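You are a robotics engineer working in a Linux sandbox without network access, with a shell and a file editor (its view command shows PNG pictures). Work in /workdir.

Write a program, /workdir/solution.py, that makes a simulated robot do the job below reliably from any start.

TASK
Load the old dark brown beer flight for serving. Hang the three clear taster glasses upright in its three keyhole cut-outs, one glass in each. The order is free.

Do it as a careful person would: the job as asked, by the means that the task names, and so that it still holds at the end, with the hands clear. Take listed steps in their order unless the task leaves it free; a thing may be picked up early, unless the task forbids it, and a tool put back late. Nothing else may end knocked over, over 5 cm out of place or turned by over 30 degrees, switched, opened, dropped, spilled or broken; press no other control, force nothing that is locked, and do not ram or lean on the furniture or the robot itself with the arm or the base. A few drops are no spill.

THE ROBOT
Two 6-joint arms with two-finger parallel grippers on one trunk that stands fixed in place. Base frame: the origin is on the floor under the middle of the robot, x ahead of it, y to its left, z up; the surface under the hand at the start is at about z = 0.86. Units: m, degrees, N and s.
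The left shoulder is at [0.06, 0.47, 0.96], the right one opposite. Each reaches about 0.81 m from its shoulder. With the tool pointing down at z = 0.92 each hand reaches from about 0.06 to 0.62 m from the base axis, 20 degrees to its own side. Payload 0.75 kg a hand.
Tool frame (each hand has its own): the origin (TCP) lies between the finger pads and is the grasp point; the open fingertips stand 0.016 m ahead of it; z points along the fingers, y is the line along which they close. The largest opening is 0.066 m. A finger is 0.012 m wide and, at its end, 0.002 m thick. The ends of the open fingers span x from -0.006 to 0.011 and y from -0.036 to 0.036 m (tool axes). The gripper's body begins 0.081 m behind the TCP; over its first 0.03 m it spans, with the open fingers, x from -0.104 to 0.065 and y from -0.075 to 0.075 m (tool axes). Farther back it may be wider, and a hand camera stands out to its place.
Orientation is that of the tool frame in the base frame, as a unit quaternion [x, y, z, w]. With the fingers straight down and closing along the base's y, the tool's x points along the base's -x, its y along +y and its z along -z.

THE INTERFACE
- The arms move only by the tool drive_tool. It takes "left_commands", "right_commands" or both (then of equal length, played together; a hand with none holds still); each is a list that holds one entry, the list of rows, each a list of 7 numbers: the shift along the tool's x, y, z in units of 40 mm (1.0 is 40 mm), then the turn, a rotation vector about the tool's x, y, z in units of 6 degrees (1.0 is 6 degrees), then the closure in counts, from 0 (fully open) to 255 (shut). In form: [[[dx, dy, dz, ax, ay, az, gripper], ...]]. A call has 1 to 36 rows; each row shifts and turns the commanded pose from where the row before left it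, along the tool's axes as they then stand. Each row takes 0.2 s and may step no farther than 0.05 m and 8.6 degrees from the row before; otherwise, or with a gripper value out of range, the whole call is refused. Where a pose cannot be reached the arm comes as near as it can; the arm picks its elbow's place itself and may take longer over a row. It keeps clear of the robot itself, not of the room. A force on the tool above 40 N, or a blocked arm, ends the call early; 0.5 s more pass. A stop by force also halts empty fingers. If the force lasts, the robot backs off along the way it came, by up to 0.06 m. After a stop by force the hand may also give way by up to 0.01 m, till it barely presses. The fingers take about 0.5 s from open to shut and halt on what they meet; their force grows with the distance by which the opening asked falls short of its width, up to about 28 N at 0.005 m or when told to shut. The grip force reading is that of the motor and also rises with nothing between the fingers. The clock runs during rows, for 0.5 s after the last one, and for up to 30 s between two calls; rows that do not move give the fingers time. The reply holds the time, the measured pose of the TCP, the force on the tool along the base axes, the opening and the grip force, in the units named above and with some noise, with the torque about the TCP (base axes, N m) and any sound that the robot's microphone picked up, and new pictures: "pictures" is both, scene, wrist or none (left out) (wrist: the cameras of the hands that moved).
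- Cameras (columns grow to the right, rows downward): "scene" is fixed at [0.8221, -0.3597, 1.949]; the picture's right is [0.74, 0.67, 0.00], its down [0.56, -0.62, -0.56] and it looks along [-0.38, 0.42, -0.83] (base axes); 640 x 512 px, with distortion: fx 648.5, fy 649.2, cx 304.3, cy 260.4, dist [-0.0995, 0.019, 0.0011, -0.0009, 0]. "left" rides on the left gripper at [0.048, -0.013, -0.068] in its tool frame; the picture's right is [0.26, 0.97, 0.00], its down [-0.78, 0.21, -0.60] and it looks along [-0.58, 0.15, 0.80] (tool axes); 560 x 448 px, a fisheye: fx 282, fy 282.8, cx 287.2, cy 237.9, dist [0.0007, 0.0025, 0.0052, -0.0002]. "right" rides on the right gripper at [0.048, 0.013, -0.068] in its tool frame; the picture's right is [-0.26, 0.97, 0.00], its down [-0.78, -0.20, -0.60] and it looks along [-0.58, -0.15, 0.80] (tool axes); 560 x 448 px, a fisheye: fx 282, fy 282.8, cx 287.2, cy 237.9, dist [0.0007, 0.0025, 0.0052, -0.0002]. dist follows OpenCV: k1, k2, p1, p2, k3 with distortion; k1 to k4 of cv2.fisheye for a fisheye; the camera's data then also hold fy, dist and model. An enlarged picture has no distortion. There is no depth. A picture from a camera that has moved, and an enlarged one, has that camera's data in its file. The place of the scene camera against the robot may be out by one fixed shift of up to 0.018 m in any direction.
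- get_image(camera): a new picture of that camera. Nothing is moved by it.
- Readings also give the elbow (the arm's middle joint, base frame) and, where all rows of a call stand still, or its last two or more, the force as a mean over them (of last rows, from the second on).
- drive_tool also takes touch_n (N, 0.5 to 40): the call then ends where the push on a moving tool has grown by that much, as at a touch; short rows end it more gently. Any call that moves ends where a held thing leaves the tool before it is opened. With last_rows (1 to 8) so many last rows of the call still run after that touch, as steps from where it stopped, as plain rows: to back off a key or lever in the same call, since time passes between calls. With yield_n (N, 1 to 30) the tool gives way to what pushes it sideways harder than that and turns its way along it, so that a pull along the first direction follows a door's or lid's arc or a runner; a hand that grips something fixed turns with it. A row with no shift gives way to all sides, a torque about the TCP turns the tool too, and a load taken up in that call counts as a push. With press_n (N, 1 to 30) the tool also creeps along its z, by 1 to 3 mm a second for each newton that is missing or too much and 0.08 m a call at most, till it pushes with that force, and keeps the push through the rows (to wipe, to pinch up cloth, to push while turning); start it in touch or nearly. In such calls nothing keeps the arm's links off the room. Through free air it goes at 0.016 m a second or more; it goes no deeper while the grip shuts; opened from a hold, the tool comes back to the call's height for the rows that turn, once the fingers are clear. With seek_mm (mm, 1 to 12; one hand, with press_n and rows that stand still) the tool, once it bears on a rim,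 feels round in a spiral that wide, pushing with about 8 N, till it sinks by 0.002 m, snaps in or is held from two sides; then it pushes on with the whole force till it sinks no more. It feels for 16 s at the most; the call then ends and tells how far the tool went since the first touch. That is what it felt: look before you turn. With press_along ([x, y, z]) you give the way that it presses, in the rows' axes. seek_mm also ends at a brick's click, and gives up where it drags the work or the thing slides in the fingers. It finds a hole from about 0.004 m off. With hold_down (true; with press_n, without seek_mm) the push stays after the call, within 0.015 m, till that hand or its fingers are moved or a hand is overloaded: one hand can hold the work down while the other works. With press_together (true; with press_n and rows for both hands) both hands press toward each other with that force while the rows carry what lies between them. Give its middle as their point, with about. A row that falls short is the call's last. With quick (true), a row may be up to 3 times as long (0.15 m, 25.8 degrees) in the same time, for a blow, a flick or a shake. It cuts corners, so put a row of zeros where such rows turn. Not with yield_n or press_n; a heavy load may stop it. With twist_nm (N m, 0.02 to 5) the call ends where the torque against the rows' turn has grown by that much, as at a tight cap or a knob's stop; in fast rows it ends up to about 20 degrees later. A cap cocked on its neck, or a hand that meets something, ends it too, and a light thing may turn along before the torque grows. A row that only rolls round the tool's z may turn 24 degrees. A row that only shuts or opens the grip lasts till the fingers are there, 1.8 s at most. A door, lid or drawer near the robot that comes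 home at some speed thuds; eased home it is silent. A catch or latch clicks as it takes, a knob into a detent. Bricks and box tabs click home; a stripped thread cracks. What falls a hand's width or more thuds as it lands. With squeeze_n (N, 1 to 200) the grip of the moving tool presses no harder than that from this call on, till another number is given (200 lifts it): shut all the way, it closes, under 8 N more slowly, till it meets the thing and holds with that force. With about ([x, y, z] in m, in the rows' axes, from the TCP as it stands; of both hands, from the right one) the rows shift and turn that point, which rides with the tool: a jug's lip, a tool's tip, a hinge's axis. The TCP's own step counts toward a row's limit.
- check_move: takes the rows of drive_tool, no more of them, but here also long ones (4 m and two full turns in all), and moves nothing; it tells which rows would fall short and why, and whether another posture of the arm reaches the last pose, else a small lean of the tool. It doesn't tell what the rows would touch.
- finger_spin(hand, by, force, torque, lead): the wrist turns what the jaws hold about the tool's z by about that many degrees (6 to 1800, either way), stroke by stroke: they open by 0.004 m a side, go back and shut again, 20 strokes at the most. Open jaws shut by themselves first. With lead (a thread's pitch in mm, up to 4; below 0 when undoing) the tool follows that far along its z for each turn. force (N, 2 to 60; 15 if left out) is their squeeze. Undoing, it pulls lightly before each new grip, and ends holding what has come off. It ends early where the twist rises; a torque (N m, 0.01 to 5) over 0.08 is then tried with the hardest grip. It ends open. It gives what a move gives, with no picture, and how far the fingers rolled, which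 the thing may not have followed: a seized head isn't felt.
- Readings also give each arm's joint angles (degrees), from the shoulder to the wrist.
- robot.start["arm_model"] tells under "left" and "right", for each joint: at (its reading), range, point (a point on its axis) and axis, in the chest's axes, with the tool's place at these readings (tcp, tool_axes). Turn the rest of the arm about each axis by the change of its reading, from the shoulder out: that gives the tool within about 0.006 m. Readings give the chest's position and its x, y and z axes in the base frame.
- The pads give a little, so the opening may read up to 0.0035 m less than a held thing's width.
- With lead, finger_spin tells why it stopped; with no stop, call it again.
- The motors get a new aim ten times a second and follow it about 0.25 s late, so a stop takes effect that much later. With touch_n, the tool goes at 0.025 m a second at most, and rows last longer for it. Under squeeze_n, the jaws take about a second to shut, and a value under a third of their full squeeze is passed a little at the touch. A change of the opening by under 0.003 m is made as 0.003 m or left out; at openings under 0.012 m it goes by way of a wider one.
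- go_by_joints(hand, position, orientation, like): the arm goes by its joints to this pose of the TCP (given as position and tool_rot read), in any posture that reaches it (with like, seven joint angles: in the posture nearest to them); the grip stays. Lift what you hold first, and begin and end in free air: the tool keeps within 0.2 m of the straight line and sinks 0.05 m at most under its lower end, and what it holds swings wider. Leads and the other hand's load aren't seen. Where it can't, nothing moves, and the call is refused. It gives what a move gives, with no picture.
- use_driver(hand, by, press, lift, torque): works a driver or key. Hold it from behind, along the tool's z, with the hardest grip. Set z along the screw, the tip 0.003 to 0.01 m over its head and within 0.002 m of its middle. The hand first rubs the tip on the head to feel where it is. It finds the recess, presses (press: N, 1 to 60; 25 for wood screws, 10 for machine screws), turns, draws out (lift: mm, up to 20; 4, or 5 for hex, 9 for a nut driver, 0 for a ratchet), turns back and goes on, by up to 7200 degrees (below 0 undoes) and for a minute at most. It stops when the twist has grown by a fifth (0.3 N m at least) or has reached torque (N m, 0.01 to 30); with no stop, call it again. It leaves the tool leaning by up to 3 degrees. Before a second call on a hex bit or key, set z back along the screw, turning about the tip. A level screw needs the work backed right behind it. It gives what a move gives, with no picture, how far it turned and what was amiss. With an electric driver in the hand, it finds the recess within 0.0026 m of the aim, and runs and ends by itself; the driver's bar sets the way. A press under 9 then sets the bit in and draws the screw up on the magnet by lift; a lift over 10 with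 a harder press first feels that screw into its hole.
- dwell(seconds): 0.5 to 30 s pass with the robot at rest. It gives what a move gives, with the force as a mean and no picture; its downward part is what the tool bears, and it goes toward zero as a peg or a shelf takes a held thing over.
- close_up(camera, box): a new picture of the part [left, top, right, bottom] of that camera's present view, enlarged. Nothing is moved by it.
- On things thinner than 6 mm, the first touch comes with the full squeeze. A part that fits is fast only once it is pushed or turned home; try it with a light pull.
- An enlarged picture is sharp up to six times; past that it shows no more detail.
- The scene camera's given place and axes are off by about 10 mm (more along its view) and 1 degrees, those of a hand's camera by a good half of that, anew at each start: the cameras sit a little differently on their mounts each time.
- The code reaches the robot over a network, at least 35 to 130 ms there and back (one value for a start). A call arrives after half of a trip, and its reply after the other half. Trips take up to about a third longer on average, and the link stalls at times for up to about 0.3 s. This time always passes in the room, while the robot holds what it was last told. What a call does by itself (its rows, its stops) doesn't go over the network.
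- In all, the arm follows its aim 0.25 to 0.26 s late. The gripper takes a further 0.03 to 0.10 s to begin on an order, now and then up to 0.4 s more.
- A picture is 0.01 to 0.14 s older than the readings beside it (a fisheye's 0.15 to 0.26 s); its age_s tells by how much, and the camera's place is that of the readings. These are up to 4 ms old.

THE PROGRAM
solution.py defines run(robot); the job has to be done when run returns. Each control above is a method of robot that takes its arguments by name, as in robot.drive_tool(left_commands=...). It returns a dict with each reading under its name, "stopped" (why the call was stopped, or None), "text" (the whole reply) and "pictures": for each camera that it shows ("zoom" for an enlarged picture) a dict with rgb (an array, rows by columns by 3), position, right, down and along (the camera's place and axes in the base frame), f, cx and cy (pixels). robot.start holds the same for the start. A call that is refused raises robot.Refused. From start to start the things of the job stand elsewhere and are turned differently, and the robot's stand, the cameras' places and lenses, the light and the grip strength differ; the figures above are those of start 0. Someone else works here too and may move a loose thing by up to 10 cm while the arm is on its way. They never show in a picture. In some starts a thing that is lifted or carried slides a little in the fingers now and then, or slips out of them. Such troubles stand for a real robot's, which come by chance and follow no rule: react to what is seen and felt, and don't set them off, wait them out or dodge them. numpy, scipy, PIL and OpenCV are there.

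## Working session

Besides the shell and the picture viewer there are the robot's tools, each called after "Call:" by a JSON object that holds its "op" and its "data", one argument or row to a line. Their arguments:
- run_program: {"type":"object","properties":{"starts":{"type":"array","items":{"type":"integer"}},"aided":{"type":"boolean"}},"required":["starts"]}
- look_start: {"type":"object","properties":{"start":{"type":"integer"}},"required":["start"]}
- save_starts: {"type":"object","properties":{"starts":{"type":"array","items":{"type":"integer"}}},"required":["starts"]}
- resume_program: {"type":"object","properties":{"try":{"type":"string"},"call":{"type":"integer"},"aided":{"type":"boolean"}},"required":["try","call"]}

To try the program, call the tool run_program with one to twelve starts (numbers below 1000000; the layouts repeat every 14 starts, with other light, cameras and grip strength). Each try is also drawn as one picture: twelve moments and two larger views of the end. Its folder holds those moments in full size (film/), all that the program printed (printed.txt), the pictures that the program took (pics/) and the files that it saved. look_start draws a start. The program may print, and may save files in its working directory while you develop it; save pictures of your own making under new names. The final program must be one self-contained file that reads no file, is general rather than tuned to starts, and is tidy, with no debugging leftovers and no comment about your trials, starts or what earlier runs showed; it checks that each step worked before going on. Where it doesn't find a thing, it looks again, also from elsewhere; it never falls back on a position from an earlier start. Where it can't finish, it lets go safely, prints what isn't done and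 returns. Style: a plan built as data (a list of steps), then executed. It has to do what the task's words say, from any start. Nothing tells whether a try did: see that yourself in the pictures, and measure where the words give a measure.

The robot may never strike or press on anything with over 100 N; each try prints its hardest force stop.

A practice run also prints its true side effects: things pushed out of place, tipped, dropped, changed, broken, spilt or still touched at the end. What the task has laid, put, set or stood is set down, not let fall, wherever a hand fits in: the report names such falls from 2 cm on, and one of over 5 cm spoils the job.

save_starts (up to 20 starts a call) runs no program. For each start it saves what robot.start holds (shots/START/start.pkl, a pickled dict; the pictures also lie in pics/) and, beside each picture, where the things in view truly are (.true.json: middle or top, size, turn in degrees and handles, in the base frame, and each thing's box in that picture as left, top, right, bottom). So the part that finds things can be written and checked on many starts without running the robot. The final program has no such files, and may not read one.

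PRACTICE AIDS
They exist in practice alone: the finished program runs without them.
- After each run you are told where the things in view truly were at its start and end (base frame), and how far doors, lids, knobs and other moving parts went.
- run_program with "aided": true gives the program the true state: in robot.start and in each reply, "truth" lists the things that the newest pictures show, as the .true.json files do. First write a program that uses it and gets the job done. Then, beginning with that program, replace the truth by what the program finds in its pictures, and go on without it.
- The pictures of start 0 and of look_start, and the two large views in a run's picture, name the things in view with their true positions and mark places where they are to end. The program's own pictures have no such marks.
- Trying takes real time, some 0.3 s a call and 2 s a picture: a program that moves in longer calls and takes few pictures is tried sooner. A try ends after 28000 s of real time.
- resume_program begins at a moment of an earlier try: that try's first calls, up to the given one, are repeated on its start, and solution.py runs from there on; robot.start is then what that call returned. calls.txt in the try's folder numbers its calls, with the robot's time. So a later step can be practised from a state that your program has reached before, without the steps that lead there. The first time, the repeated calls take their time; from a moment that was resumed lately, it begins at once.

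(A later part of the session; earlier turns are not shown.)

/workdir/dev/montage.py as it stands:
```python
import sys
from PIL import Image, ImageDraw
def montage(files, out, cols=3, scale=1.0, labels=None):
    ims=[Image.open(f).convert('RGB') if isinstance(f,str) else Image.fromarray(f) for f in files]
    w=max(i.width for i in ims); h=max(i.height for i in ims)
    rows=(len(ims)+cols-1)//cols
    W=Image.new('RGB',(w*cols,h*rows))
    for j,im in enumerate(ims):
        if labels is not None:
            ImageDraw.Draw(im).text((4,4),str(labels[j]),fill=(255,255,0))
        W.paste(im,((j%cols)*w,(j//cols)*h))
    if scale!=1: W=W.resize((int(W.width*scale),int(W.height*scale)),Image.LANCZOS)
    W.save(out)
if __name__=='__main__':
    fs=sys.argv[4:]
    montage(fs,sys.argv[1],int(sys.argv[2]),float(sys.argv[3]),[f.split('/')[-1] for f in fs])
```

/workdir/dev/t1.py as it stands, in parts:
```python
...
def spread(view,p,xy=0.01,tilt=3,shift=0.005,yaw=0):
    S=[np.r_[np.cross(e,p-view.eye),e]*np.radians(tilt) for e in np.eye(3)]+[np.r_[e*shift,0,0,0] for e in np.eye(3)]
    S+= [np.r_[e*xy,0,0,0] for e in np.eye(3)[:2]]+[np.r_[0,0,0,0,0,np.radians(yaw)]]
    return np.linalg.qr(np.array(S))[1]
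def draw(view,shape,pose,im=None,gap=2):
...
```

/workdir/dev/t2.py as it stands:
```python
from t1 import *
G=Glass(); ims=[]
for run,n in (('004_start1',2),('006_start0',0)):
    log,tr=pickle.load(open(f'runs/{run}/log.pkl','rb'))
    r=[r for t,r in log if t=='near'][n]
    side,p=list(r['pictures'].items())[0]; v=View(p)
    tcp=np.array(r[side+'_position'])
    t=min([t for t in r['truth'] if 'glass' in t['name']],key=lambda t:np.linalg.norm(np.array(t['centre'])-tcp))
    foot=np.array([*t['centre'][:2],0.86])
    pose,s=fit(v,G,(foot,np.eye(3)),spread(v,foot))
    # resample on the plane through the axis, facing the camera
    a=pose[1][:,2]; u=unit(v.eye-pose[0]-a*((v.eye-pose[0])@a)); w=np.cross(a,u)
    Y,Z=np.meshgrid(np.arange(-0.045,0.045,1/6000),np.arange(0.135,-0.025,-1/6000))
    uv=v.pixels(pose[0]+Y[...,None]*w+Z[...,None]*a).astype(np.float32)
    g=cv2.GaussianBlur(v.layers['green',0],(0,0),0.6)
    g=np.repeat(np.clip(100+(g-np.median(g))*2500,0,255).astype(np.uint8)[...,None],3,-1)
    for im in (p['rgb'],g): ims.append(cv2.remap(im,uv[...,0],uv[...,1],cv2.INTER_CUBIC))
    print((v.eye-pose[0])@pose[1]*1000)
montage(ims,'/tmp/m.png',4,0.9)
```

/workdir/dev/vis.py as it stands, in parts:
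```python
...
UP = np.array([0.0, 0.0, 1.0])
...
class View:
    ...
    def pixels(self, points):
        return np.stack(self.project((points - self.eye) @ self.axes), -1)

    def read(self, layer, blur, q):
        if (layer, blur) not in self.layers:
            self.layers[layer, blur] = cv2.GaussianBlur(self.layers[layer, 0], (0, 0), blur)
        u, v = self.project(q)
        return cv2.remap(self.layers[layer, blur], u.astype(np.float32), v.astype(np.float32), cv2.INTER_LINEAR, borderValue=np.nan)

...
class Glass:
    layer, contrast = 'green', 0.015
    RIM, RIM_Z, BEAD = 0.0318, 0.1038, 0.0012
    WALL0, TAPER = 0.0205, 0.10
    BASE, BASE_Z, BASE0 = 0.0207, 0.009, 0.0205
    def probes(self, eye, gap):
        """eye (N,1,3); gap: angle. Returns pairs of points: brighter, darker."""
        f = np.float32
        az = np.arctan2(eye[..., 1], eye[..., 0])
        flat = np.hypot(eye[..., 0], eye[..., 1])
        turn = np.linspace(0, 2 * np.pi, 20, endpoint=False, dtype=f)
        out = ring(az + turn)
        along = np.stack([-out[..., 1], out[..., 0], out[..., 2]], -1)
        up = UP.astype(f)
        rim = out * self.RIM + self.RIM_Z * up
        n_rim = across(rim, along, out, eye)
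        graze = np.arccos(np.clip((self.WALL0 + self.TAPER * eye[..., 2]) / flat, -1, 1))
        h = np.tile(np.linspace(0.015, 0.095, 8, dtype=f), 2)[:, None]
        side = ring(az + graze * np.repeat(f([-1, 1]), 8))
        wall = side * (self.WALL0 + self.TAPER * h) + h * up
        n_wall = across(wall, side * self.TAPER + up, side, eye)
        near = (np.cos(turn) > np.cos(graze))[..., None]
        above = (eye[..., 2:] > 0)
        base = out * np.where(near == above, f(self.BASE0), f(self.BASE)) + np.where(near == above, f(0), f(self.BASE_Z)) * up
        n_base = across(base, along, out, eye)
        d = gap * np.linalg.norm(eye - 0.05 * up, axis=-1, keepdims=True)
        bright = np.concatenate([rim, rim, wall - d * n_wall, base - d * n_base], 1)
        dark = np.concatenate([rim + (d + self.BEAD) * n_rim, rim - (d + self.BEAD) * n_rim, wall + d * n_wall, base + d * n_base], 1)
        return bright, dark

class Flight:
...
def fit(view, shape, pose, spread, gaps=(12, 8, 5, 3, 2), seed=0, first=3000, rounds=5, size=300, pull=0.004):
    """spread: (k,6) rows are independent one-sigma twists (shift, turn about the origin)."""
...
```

View /tmp/m.png

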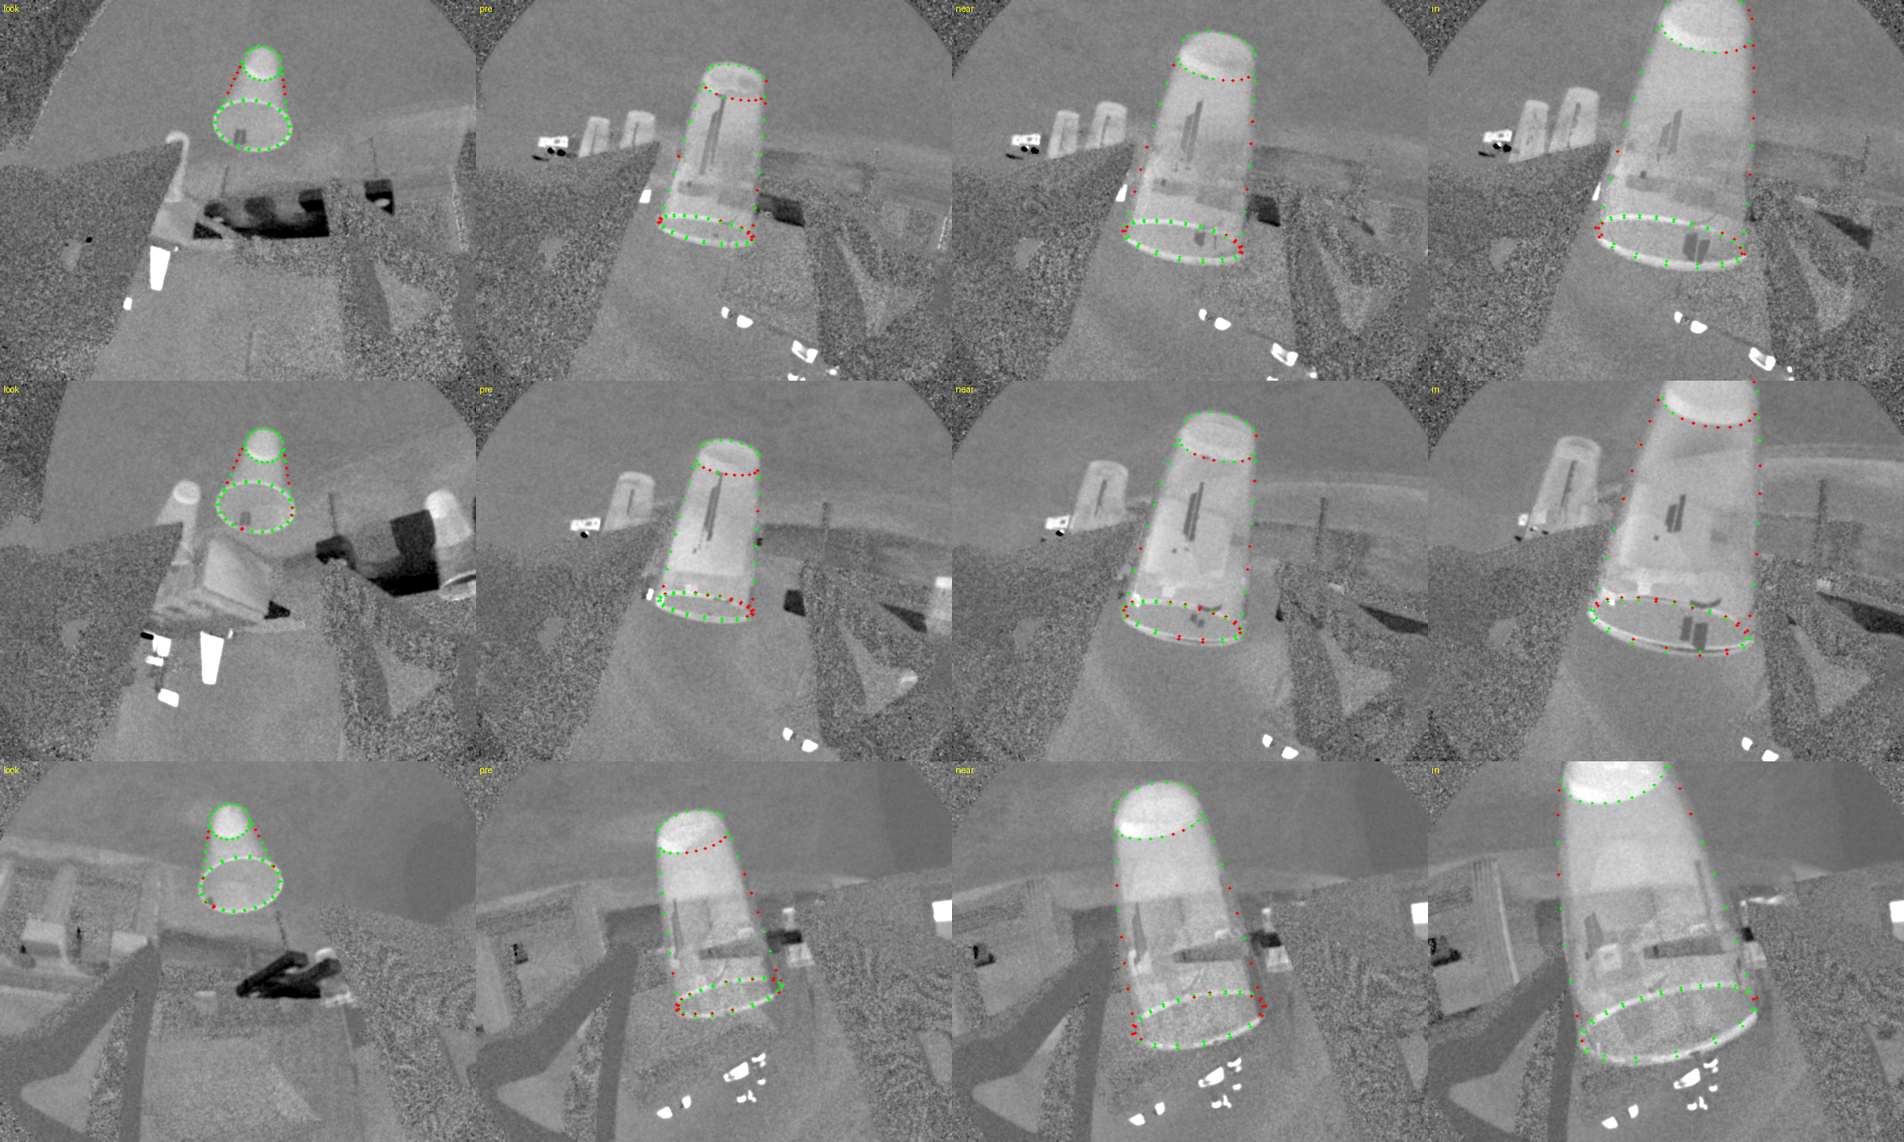

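```bash
cd /workdir && rm -f /tmp/m.png && python3 dev/t2.py
```

```text
[-90.  -60.7  66.1]
[-115.   -11.3   66.4]
```

View /tmp/m.png

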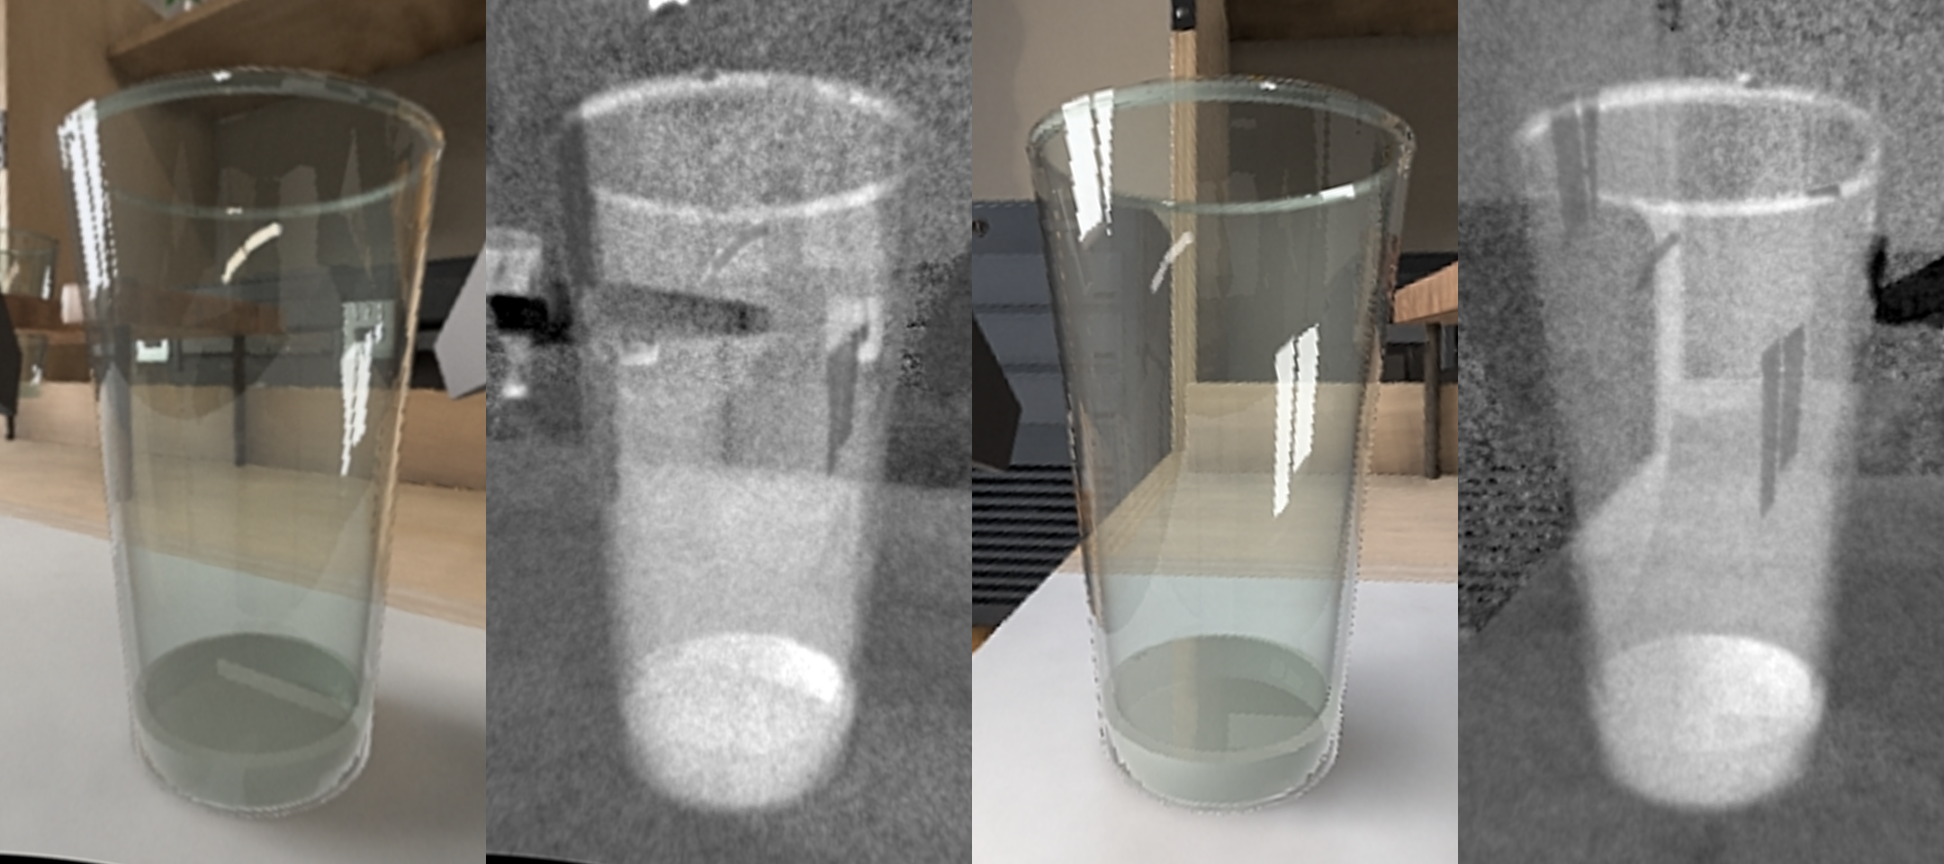

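```bash
cd /workdir; cat > dev/t3.py <<'E'
from t1 import *
G=Glass(); F=Flight(); data=[]
def truthposes(r):
    out=[]
    for t in r['truth']:
        if 'glass' in t['name'] and t['tilt']<1: out.append((G,(np.array([*t['centre'][:2],t['foot_top_z'][0]]),np.eye(3))))
        if t['name']=='old beer flight':
            R=Rot.from_euler('z',t['yaw']+90,degrees=True).as_matrix(); out.append((F,(np.array([*t['centre'][:2],0.969])-R@[0.031,0,0],R)))
    return out
for run in ('006_start0','004_start1'):
    log,tr=pickle.load(open(f'runs/{run}/log.pkl','rb'))
    for tag,r in log:
        if tag not in ('look','d3','pre','near','in'): continue
        side,p=list(r['pictures'].items())[0]; v=View(p)
        tcp=np.array(r[side+'_position'])
        t=min([t for t in r['truth'] if 'glass' in t['name']],key=lambda t:np.linalg.norm(np.array(t['centre'])-tcp))
        foot=np.array([*t['centre'][:2],0.86])
        data.append([v,fit(v,G,(foot,np.eye(3)),spread(v,foot))[0],foot,tag])
def total():
    s=0
    for d in data:
        v,pose=d[:2]
        s+=np.mean([fit(v,G,pose,spread(v,pose[0],0.001,0.2,0.001)+np.diag([0,0,0,.01,.01,0]),gaps=(2.5,2.5),first=200,size=160,pull=0,seed=k)[1] for k in range(1)])
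    return s/len(data)
best=total(); print(best)
np.set_printoptions(precision=4)
for it in range(2):
    for name,step in (('RIM',.0005),('BEAD',.0004),('WALL0',.0007),('TAPER',.007),('BASE',.0005),('BASE_Z',.001),('BASE0',.0005)):
        v0=getattr(G,name); res=[]
        for k in (-2,-1,0,1,2):
            setattr(G,name,v0+k*step); res.append(total())
        c=np.polyfit([-2,-1,0,1,2],res,2); k=np.clip(-c[1]/2/c[0],-2,2) if c[0]<0 else np.argmax(res)-2
        setattr(G,name,float(v0+k*step)); print(name,round(getattr(G,name),4),np.array(res),flush=True)
    for d in data: d[1]=fit(d[0],G,(d[2],np.eye(3)),spread(d[0],d[2]))[0]
np.set_printoptions(precision=1)
for v,pose,foot,tag in data: print(tag,(pose[0]+0.084*pose[1][:,2]-foot-0.084*UP)*1000,np.degrees(pose[1][:2,2]))
E
time python3 dev/t3.py
```

```text
0.5827369
RIM 0.0319 [0.5711 0.5799 0.5827 0.5792 0.5751]
BEAD 0.002 [0.5074 0.5535 0.5813 0.6001 0.6118]
WALL0 0.0196 [0.6146 0.6147 0.6118 0.6025 0.5873]
TAPER 0.114 [0.6089 0.6122 0.6152 0.6171 0.6184]
BASE 0.0198 [0.6206 0.6204 0.6184 0.6154 0.6109]
BASE_Z 0.0083 [0.6177 0.621  0.6204 0.6145 0.6027]
BASE0 0.0199 [0.6218 0.6222 0.6215 0.6196 0.617 ]
RIM 0.0319 [0.6139 0.6204 0.6225 0.6198 0.6143]
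BEAD 0.0028 [0.5898 0.6097 0.6224 0.63   0.6341]
WALL0 0.0189 [0.6347 0.6377 0.6341 0.6266 0.6133]
TAPER 0.1185 [0.6284 0.6338 0.6379 0.638  0.6354]
BASE 0.0199 [0.6351 0.6372 0.6382 0.6375 0.6359]
BASE_Z 0.0081 [0.6315 0.6358 0.638  0.6353 0.6288]
BASE0 0.0198 [0.6362 0.6375 0.6383 0.6376 0.635 ]
look [-6.1  1.6 -6.2] [ 0.2 -0.7]
d3 [2.9 5.6 1.1] [-1.8 -0.3]
pre [3.7 3.4 2.6] [-0.4 -0.4]
near [4.1 2.5 3.3] [-0.2 -0.8]
in [ 6.  -0.2  2.6] [ 0.9 -2.8]
look [-5.1  9.  -5.1] [-0.3 -0.7]
d3 [6.5 6.1 1.5] [-2.4 -0.1]
pre [4.2 4.6 2.4] [-1.  -0.5]
near [4.1 4.2 2. ] [-0.7 -0.4]
in [6.2 3.1 1.6] [-0.3 -1.9]
look [5.7 5.7 0.5] [-2.4 -0.3]
d3 [-3.4 14.8  1.8] [-1.6 -2.2]
pre [-6.1 13.9  0.9] [0.2 1.5]
near [-5.4 11.9  1.9] [ 1.7 -0.8]
in [-2.8 13.1  2.4] [0.2 0.1]
look [11.1  1.2 -8.8] [0.1 0.1]
pre [11.4 -6.2 -3.7] [ 2.6 -0.1]
near [ 9.8 -6.4 -3.2] [2.6 0.7]
in [12.2 -7.5 -1.8] [5.2 1.4]
look [11.6 -0.7 -8.9] [0.4 0.2]
pre [12.6 -8.9 -4.2] [5.1 0.2]
near [10.  -7.5 -2.9] [ 3.4 -0.6]
in [ 9.2 -7.1 -2.2] [3.4 0.5]
look [-0.1 -6.5 -3.1] [ 0.3 -0.1]
pre [ 12.6   0.4 -11.9] [-1.1  2.3]
near [ 2.8 -7.1 -0.8] [3.5 0.6]
in [ 2.3 -6.4 -0. ] [2.  1.2]
real	0m41.378s
user	0m40.741s
sys	0m0.710s
```

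```bash
cd /workdir; python3 - <<'E'
import re
s=open('dev/vis.py').read()
s=s.replace("RIM, RIM_Z, BEAD = 0.0318, 0.1038, 0.0012","RIM, RIM_Z, BEAD = 0.0319, 0.1038, 0.002").replace("WALL0, TAPER = 0.0205, 0.10","WALL0, TAPER = 0.019, 0.118").replace("BASE, BASE_Z, BASE0 = 0.0207, 0.009, 0.0205","BASE, BASE_Z, BASE0 = 0.0199, 0.0081, 0.0199")
open('dev/vis.py','w').write(s)
E
cat > dev/t4.py <<'E'
from t1 import *
G=Glass(); F=Flight()
def truthposes(r):
    out=[]
    for t in r['truth']:
        if 'glass' in t['name'] and t['tilt']<1: out.append((G,(np.array([*t['centre'][:2],t['foot_top_z'][0]]),np.eye(3))))
        if t['name']=='old beer flight':
            R=Rot.from_euler('z',t['yaw']+90,degrees=True).as_matrix(); out.append((F,(np.array([*t['centre'][:2],0.969])-R@[0.031,0,0],R)))
    return out
class Group:
    layer,contrast='green',0.02
    def __init__(s,items,o): s.items=[(sh,np.float32(p-o),np.float32(R)) for sh,(p,R) in items]
    def probes(s,eye,gap):
        out=[[x@R.T+p for x in sh.probes((eye-p)@R,gap)] for sh,p,R in s.items]
        return [np.concatenate(x,1) for x in zip(*out)]
def best(v,sh,pose,S,n=3,**kw): return max((fit(v,sh,pose,S,seed=k,**kw) for k in range(n)),key=lambda a:a[1])
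if __name__=='__main__':
  ims=[];lab=[]
  for run in ('006_start0','004_start1'):
    log,tr=pickle.load(open(f'runs/{run}/log.pkl','rb'))
    for tag,r in log:
        if tag not in ('look','pre','near','in'): continue
        side,p=list(r['pictures'].items())[0]; v=View(p)
        tcp=np.array(r[side+'_position'])
        t=min([t for t in r['truth'] if 'glass' in t['name']],key=lambda t:np.linalg.norm(np.array(t['centre'])-tcp))
        foot=np.array([*t['centre'][:2],0.86]); out=[]
        for sh in (G,Group(truthposes(r),foot)):
            pose,s=best(v,sh,(foot,np.eye(3)),spread(v,foot))
            out.append(f"{(pose[0]+0.084*pose[1][:,2]-foot-0.084*UP)*1000} {np.degrees(pose[1][:2,2])} {s:.2f}")
        print(f'{tag:5s}',side,' | '.join(out),'yaw',np.degrees(pose[1][1,0]).round(1),len(sh.items),r[side+'_joint angles'][4:])
        if tag in('look','pre') : ims.append(draw(v,sh,pose,p['rgb'].copy())); lab.append(tag)
  montage(ims,'/tmp/m.png',4,0.85,lab)
E
python3 dev/t4.py
```

```text
look  left [-7.5  1.5 -4.3] [-0.2 -0.7] 0.73 | [-7.9  1.7 -4.2] [ 0.4 -1.2] 0.26 yaw 1.0 4 [-17.6, 58.2, 36.8]
pre   left [2.9 3.6 2.6] [-0.7 -0.2] 0.63 | [1.6 3.4 2.3] [-1.7  0.3] 0.13 yaw 2.5 4 [-109.4, 36.3, 136.0]
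near  left [3.8 2.7 3.4] [-0.1 -0.7] 0.58 | [1.4 3.1 2.1] [-2.6  0.2] 0.11 yaw 0.3 4 [-114.8, 31.7, 137.4]
in    left [2.5 1.2 1.6] [-1.7 -1.6] 0.53 | [ 4.5  1.4 -8.3] [-3.6 -0. ] 0.05 yaw 2.4 3 [-113.7, 28.5, 133.1]
look  left [-5.8  9.5 -4.3] [-0.2 -0.6] 0.75 | [-6.1  9.3 -4.3] [ 0.2 -1.3] 0.43 yaw 0.9 3 [-15.1, 58.7, 31.3]
pre   left [4.3 4.9 2.8] [-1.4 -0.7] 0.55 | [-7.2  9.3  7.1] [-4.8 -0.8] 0.15 yaw 2.3 3 [-111.4, 28.9, 131.1]
near  left [3.4 4.3 1.6] [-1.7 -0.3] 0.55 | [3.1 6.8 0.7] [-2.8  1.8] 0.17 yaw 1.0 3 [-110.2, 25.8, 127.9]
in    left [6.1 3.5 1.7] [-0.4 -1.6] 0.49 | [-4.   9.   4.3] [-5.  -1.2] 0.14 yaw 1.8 2 [-104.7, 24.3, 120.3]
look  right [4.7 5.3 1.6] [-2.8 -0.3] 0.68 | [5.6 6.  0. ] [-1.7 -1.3] 0.39 yaw -0.4 2 [-15.3, 57.5, 31.6]
pre   right [-6.7 13.   0.9] [0.1 0.5] 0.47 | [-5.8 13.7  1. ] [-0.9 -2.3] 0.17 yaw -0.3 2 [-117.4, 31.6, 137.4]
near  right [-5.7 11.6  1.7] [ 1.5 -1.1] 0.53 | [ -1.7 -12.2 -12.4] [0.7 4.6] 0.14 yaw -2.2 1 [-117.6, 29.3, 135.5]
in    right [-3.1 13.1  2.5] [0.7 0.3] 0.54 | [-6.2 11.3  1. ] [-1.5 -2. ] 0.20 yaw -0.6 2 [-113.2, 25.7, 128.5]
look  left [11.2  1.2 -9. ] [0.2 0.2] 0.73 | [10.2  1.7 -8. ] [1.1 0. ] 0.36 yaw 2.8 4 [0.2, 54.0, 0.5]
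pre   left [10.8 -6.7 -3.8] [2.7 0.4] 0.52 | [-5.3  4.6  4.5] [-0.7 -0.4] 0.16 yaw 1.5 4 [-0.1, -19.5, 0.0]
near  left [10.3 -6.9 -3.2] [3.  0.6] 0.59 | [ 9.  -5.3 -3.8] [1.5 1. ] 0.21 yaw 0.2 4 [-0.1, -20.3, -0.3]
in    left [12.2 -7.6 -1.8] [5.1 1.4] 0.56 | [  6.4 -16.4   3.5] [-2.2 -1.4] 0.15 yaw 0.6 3 [0.3, -17.5, -0.3]
look  left [11.6 -0.7 -9. ] [0.3 0.2] 0.70 | [11.9 -0.7 -9.5] [1.1 0.3] 0.41 yaw 2.6 3 [-0.1, 58.1, 0.5]
pre   left [12.6 -8.7 -4.4] [5.2 1. ] 0.56 | [12.8 -8.6 -4.3] [4.8 0.8] 0.19 yaw 0.1 3 [0.1, -11.1, -0.3]
near  left [ 9.2 -7.1 -3.9] [1.6 0.5] 0.51 | [10.3 -6.8 -4.1] [3.3 1.2] 0.19 yaw 0.2 3 [-1.9, -8.4, 1.7]
in    left [ 9.3 -7.1 -2.3] [3.4 0.4] 0.44 | [ 7.  -5.7 -3.5] [1.3 0.9] 0.12 yaw 0.1 2 [2.4, -4.1, -2.2]
look  right [-0.1 -6.4 -3.1] [-0.1 -0.1] 0.70 | [-0.9 -7.1 -2.2] [0.6 0.5] 0.50 yaw -1.3 2 [0.3, 53.5, 0.0]
pre   right [ 1.  -7.1 -2.2] [1.  1.1] 0.55 | [  2.8 -14.1  -1.7] [ 1.9 -5.7] 0.19 yaw -0.2 2 [-0.1, -19.4, 0.4]
near  right [ 2.5 -7.3 -0.8] [3.3 0.5] 0.54 | [ -0.  -12.3  -1.8] [ 0.6 -3.9] 0.17 yaw 0.6 2 [-0.5, -17.7, 0.3]
in    right [ 2.1 -6.5 -0.2] [1.7 1. ] 0.60 | [ 18.3 -18.2 -10.8] [-4.1  4.7] 0.19 yaw -1.6 1 [-0.4, -14.3, 0.2]
```

View /tmp/m.png

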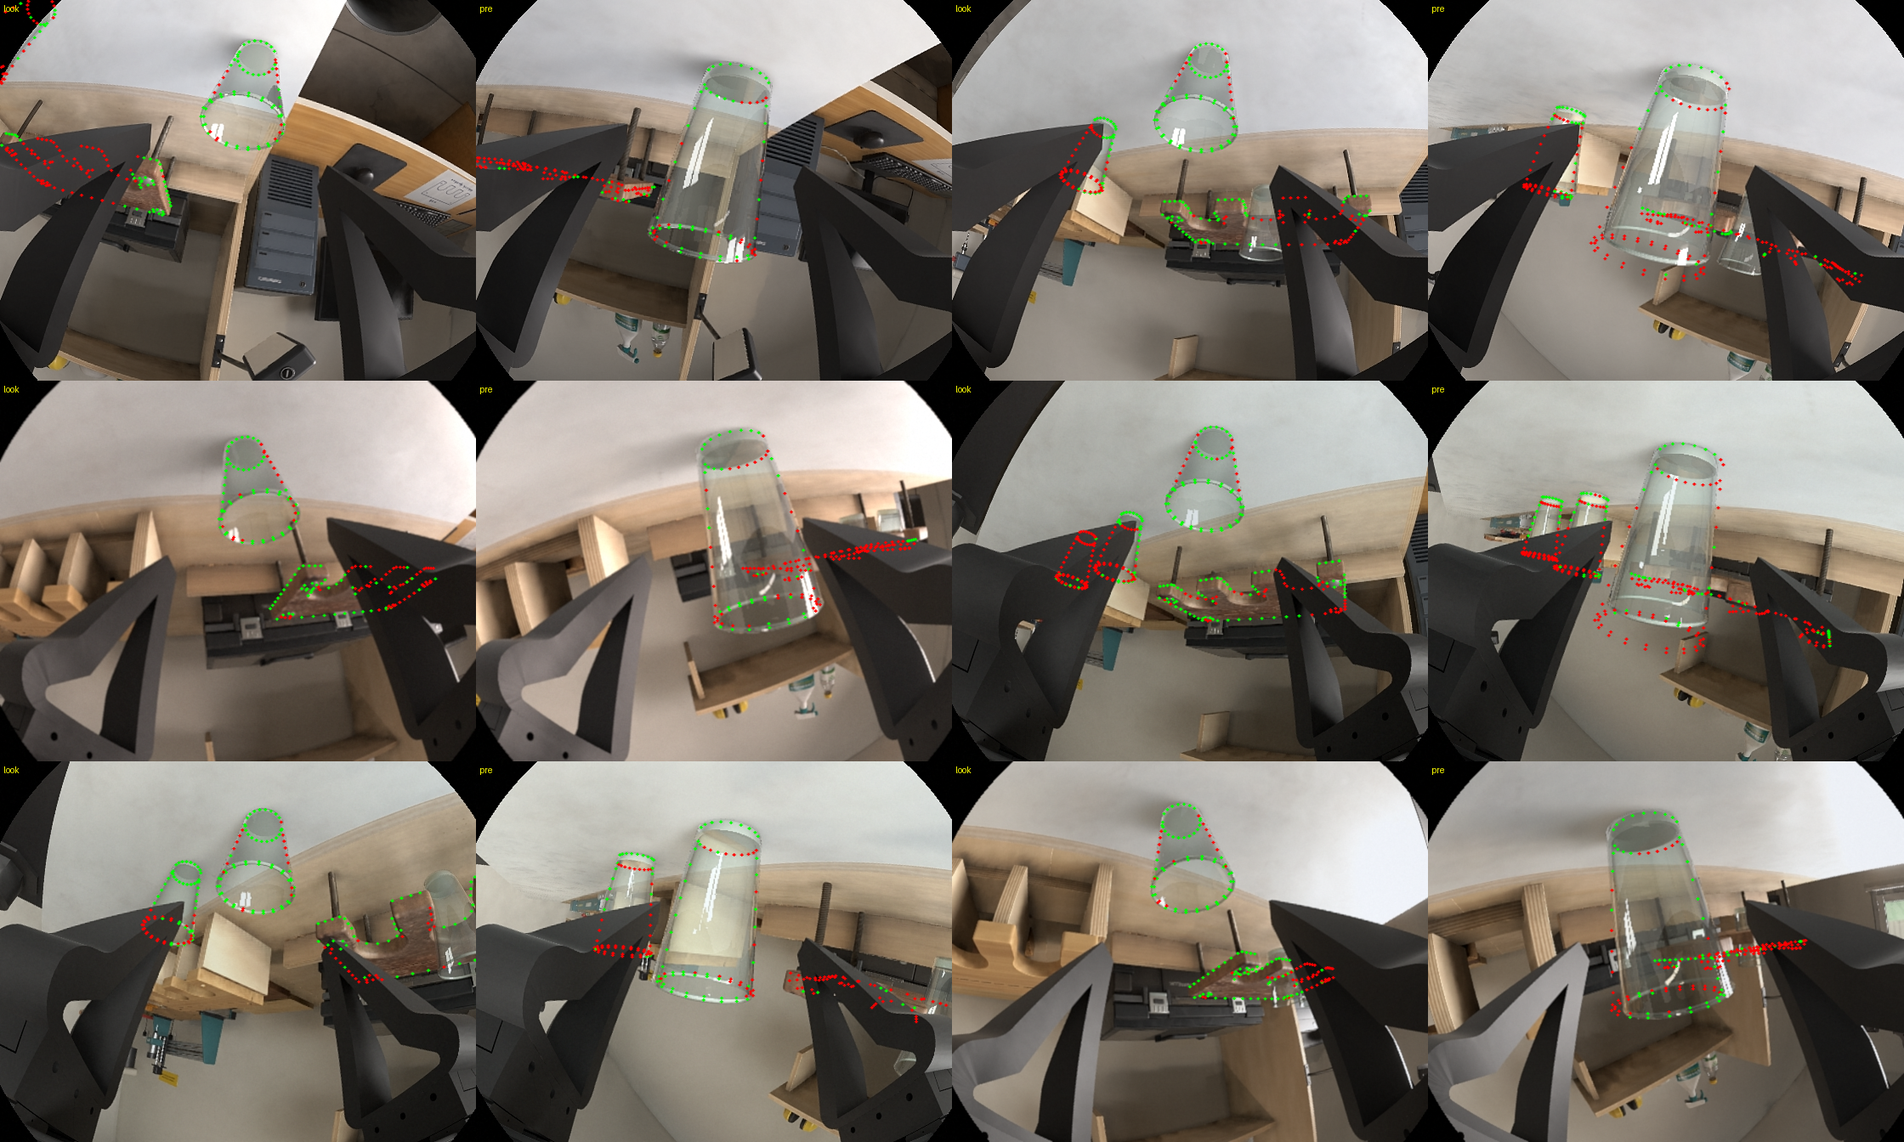

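```bash
cd /workdir; cat > dev/t5.py <<'E'
from t1 import *
ims=[];lab=[]
for i in range(14):
    s=pickle.load(open(f'shots/{i}/start.pkl','rb'))
    for side in ('left','right'):
        p=s['pictures'][side]; v=View(p); im=p['rgb'].copy()
        R=Rot.from_quat(s[side+'_tool_rot']).as_matrix(); t=np.array(s[side+'_position'])
        P=np.array([[x,y,0.016] for x in(-.006,.006) for y in (-.034,.034)])@R.T+t
        for uv in v.pixels(P): cv2.circle(im,tuple(np.round(uv).astype(int)),2,(255,0,0),-1)
        ims.append(im[90:330,80:480]); lab.append(f'{i}{side}')
montage(ims,'/tmp/m.png',5,0.95,lab)
E
python3 dev/t5.py
```

```text
(no output)
```

View /tmp/m.png

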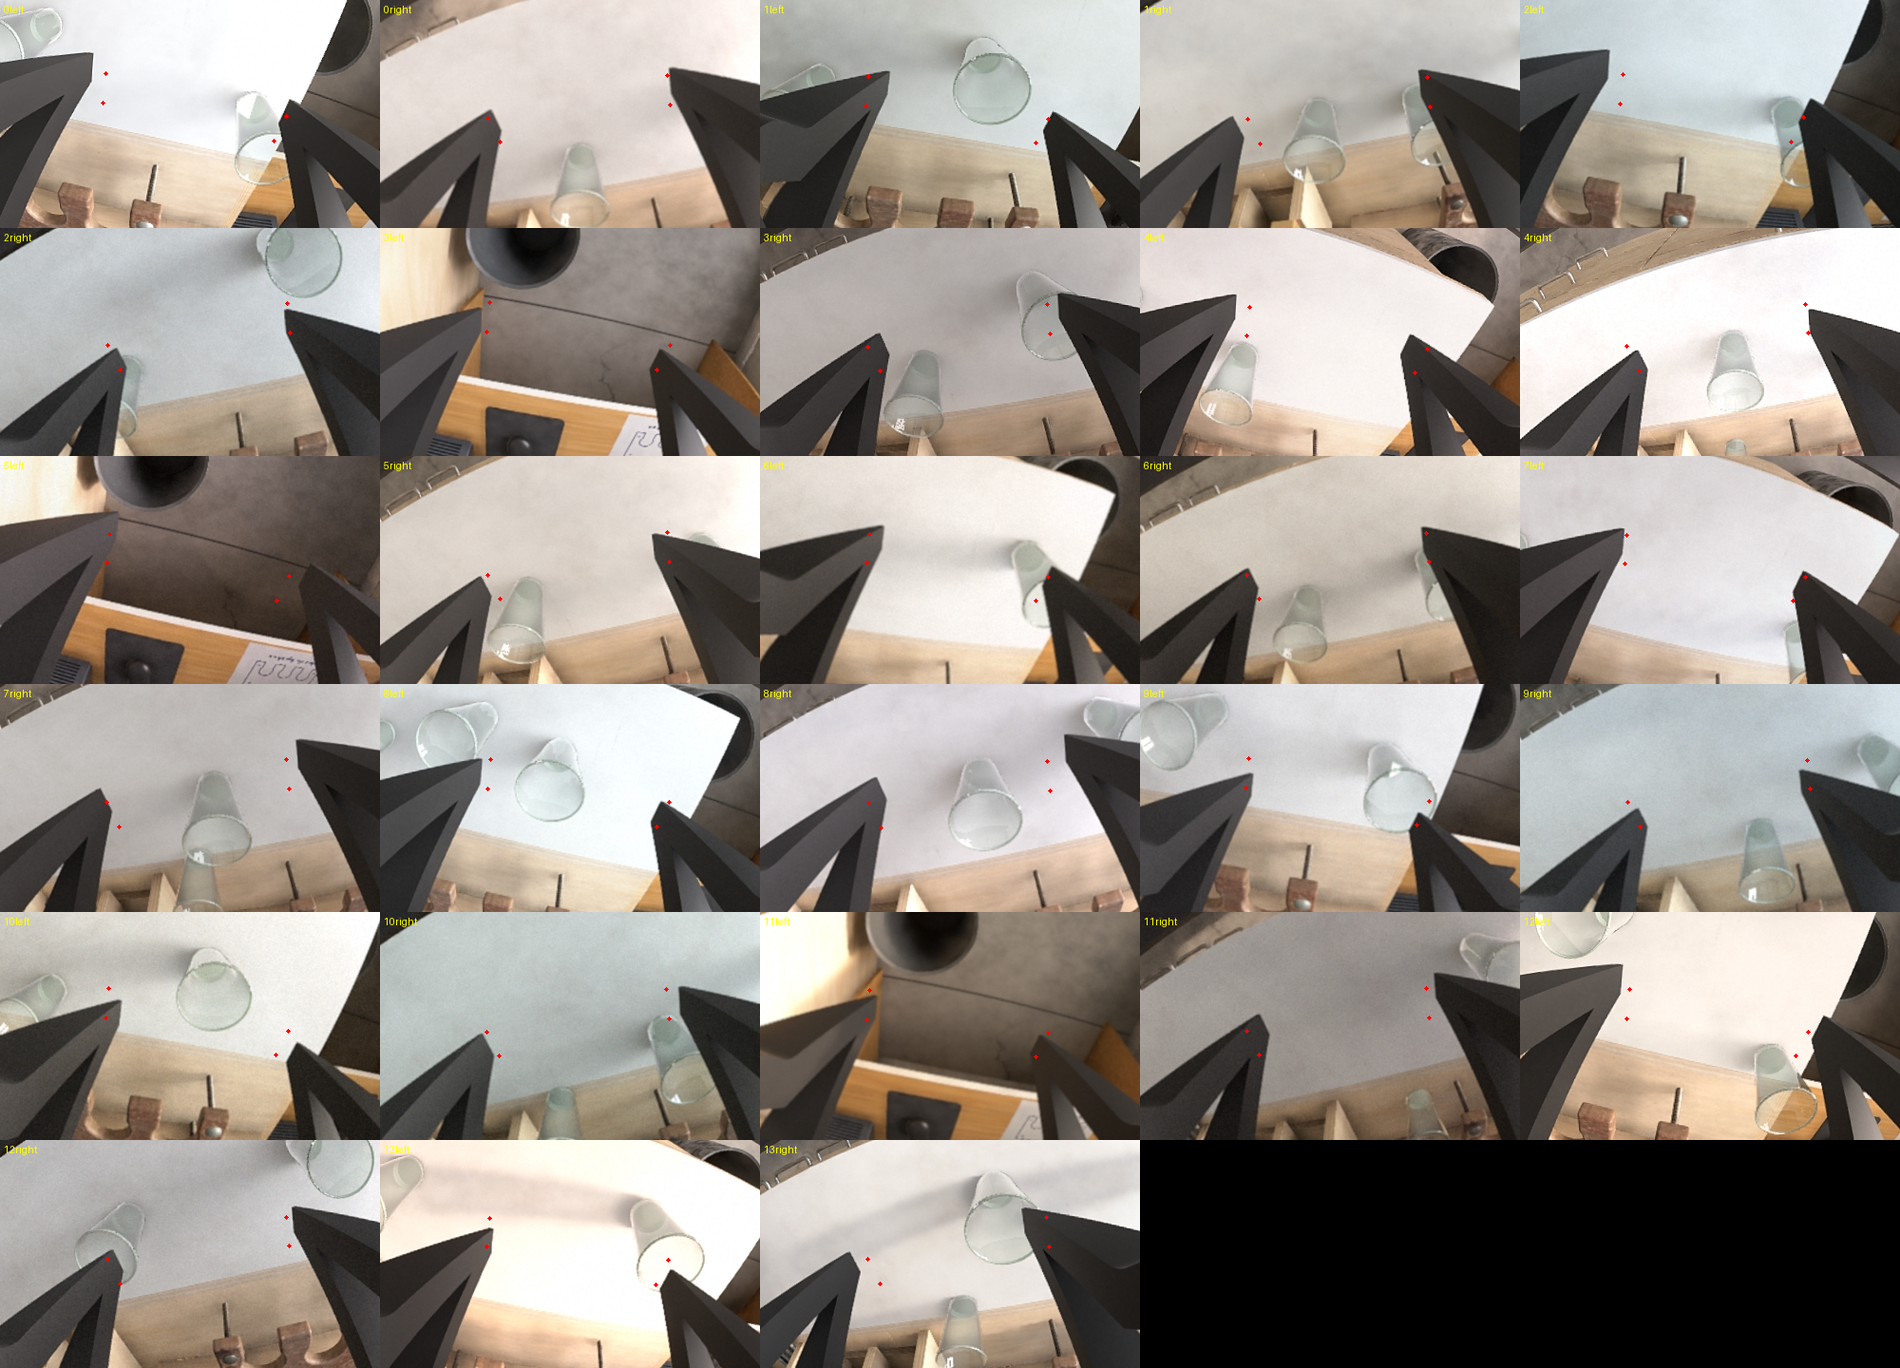

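Call:
{"op": "save_starts", "data": {
  "starts": [14,15,16,17,18,19,20,21,22,23,24,25,26,27,28,29,30,31,32,33]
}}

```text
shots/14: start.pkl, pics/000_scene.true.json, pics/000_right.true.json, pics/000_left.true.json
shots/15: start.pkl, pics/000_scene.true.json, pics/000_right.true.json, pics/000_left.true.json
shots/16: start.pkl, pics/000_scene.true.json, pics/000_right.true.json, pics/000_left.true.json
shots/17: start.pkl, pics/000_scene.true.json, pics/000_right.true.json, pics/000_left.true.json
shots/18: start.pkl, pics/000_scene.true.json, pics/000_right.true.json, pics/000_left.true.json
shots/19: start.pkl, pics/000_scene.true.json, pics/000_right.true.json, pics/000_left.true.json
shots/20: start.pkl, pics/000_scene.true.json, pics/000_right.true.json, pics/000_left.true.json
shots/21: start.pkl, pics/000_scene.true.json, pics/000_right.true.json, pics/000_left.true.json
shots/22: start.pkl, pics/000_scene.true.json, pics/000_right.true.json, pics/000_left.true.json
shots/23: start.pkl, pics/000_scene.true.json, pics/000_right.true.json, pics/000_left.true.json
shots/24: start.pkl, pics/000_scene.true.json, pics/000_right.true.json, pics/000_left.true.json
shots/25: start.pkl, pics/000_scene.true.json, pics/000_right.true.json, pics/000_left.true.json
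shots/26: start.pkl, pics/000_scene.true.json, pics/000_right.true.json, pics/000_left.true.json
shots/27: start.pkl, pics/000_scene.true.json, pics/000_right.true.json, pics/000_left.true.json
shots/28: start.pkl, pics/000_scene.true.json, pics/000_right.true.json, pics/000_left.true.json
shots/29: start.pkl, pics/000_scene.true.json, pics/000_right.true.json, pics/000_left.true.json
shots/30: start.pkl, pics/000_scene.true.json, pics/000_right.true.json, pics/000_left.true.json
shots/31: start.pkl, pics/000_scene.true.json, pics/000_right.true.json, pics/000_left.true.json
shots/32: start.pkl, pics/000_scene.true.json, pics/000_right.true.json, pics/000_left.true.json
shots/33: start.pkl, pics/000_scene.true.json, pics/000_right.true.json, pics/000_left.true.json
```

Call:
{"op": "save_starts", "data": {
  "starts": [34,35,36,37,38,39,40,41,42,43,44,45,46,47,48,49,50,51,52,53]
}}

```text
shots/34: start.pkl, pics/000_scene.true.json, pics/000_right.true.json, pics/000_left.true.json
shots/35: start.pkl, pics/000_scene.true.json, pics/000_right.true.json, pics/000_left.true.json
shots/36: start.pkl, pics/000_scene.true.json, pics/000_right.true.json, pics/000_left.true.json
shots/37: start.pkl, pics/000_scene.true.json, pics/000_right.true.json, pics/000_left.true.json
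shots/38: start.pkl, pics/000_scene.true.json, pics/000_right.true.json, pics/000_left.true.json
shots/39: start.pkl, pics/000_scene.true.json, pics/000_right.true.json, pics/000_left.true.json
shots/40: start.pkl, pics/000_scene.true.json, pics/000_right.true.json, pics/000_left.true.json
shots/41: start.pkl, pics/000_scene.true.json, pics/000_right.true.json, pics/000_left.true.json
shots/42: start.pkl, pics/000_scene.true.json, pics/000_right.true.json, pics/000_left.true.json
shots/43: start.pkl, pics/000_scene.true.json, pics/000_right.true.json, pics/000_left.true.json
shots/44: start.pkl, pics/000_scene.true.json, pics/000_right.true.json, pics/000_left.true.json
shots/45: start.pkl, pics/000_scene.true.json, pics/000_right.true.json, pics/000_left.true.json
shots/46: start.pkl, pics/000_scene.true.json, pics/000_right.true.json, pics/000_left.true.json
shots/47: start.pkl, pics/000_scene.true.json, pics/000_right.true.json, pics/000_left.true.json
shots/48: start.pkl, pics/000_scene.true.json, pics/000_right.true.json, pics/000_left.true.json
shots/49: start.pkl, pics/000_scene.true.json, pics/000_right.true.json, pics/000_left.true.json
shots/50: start.pkl, pics/000_scene.true.json, pics/000_right.true.json, pics/000_left.true.json
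shots/51: start.pkl, pics/000_scene.true.json, pics/000_right.true.json, pics/000_left.true.json
shots/52: start.pkl, pics/000_scene.true.json, pics/000_right.true.json, pics/000_left.true.json
shots/53: start.pkl, pics/000_scene.true.json, pics/000_right.true.json, pics/000_left.true.json
```

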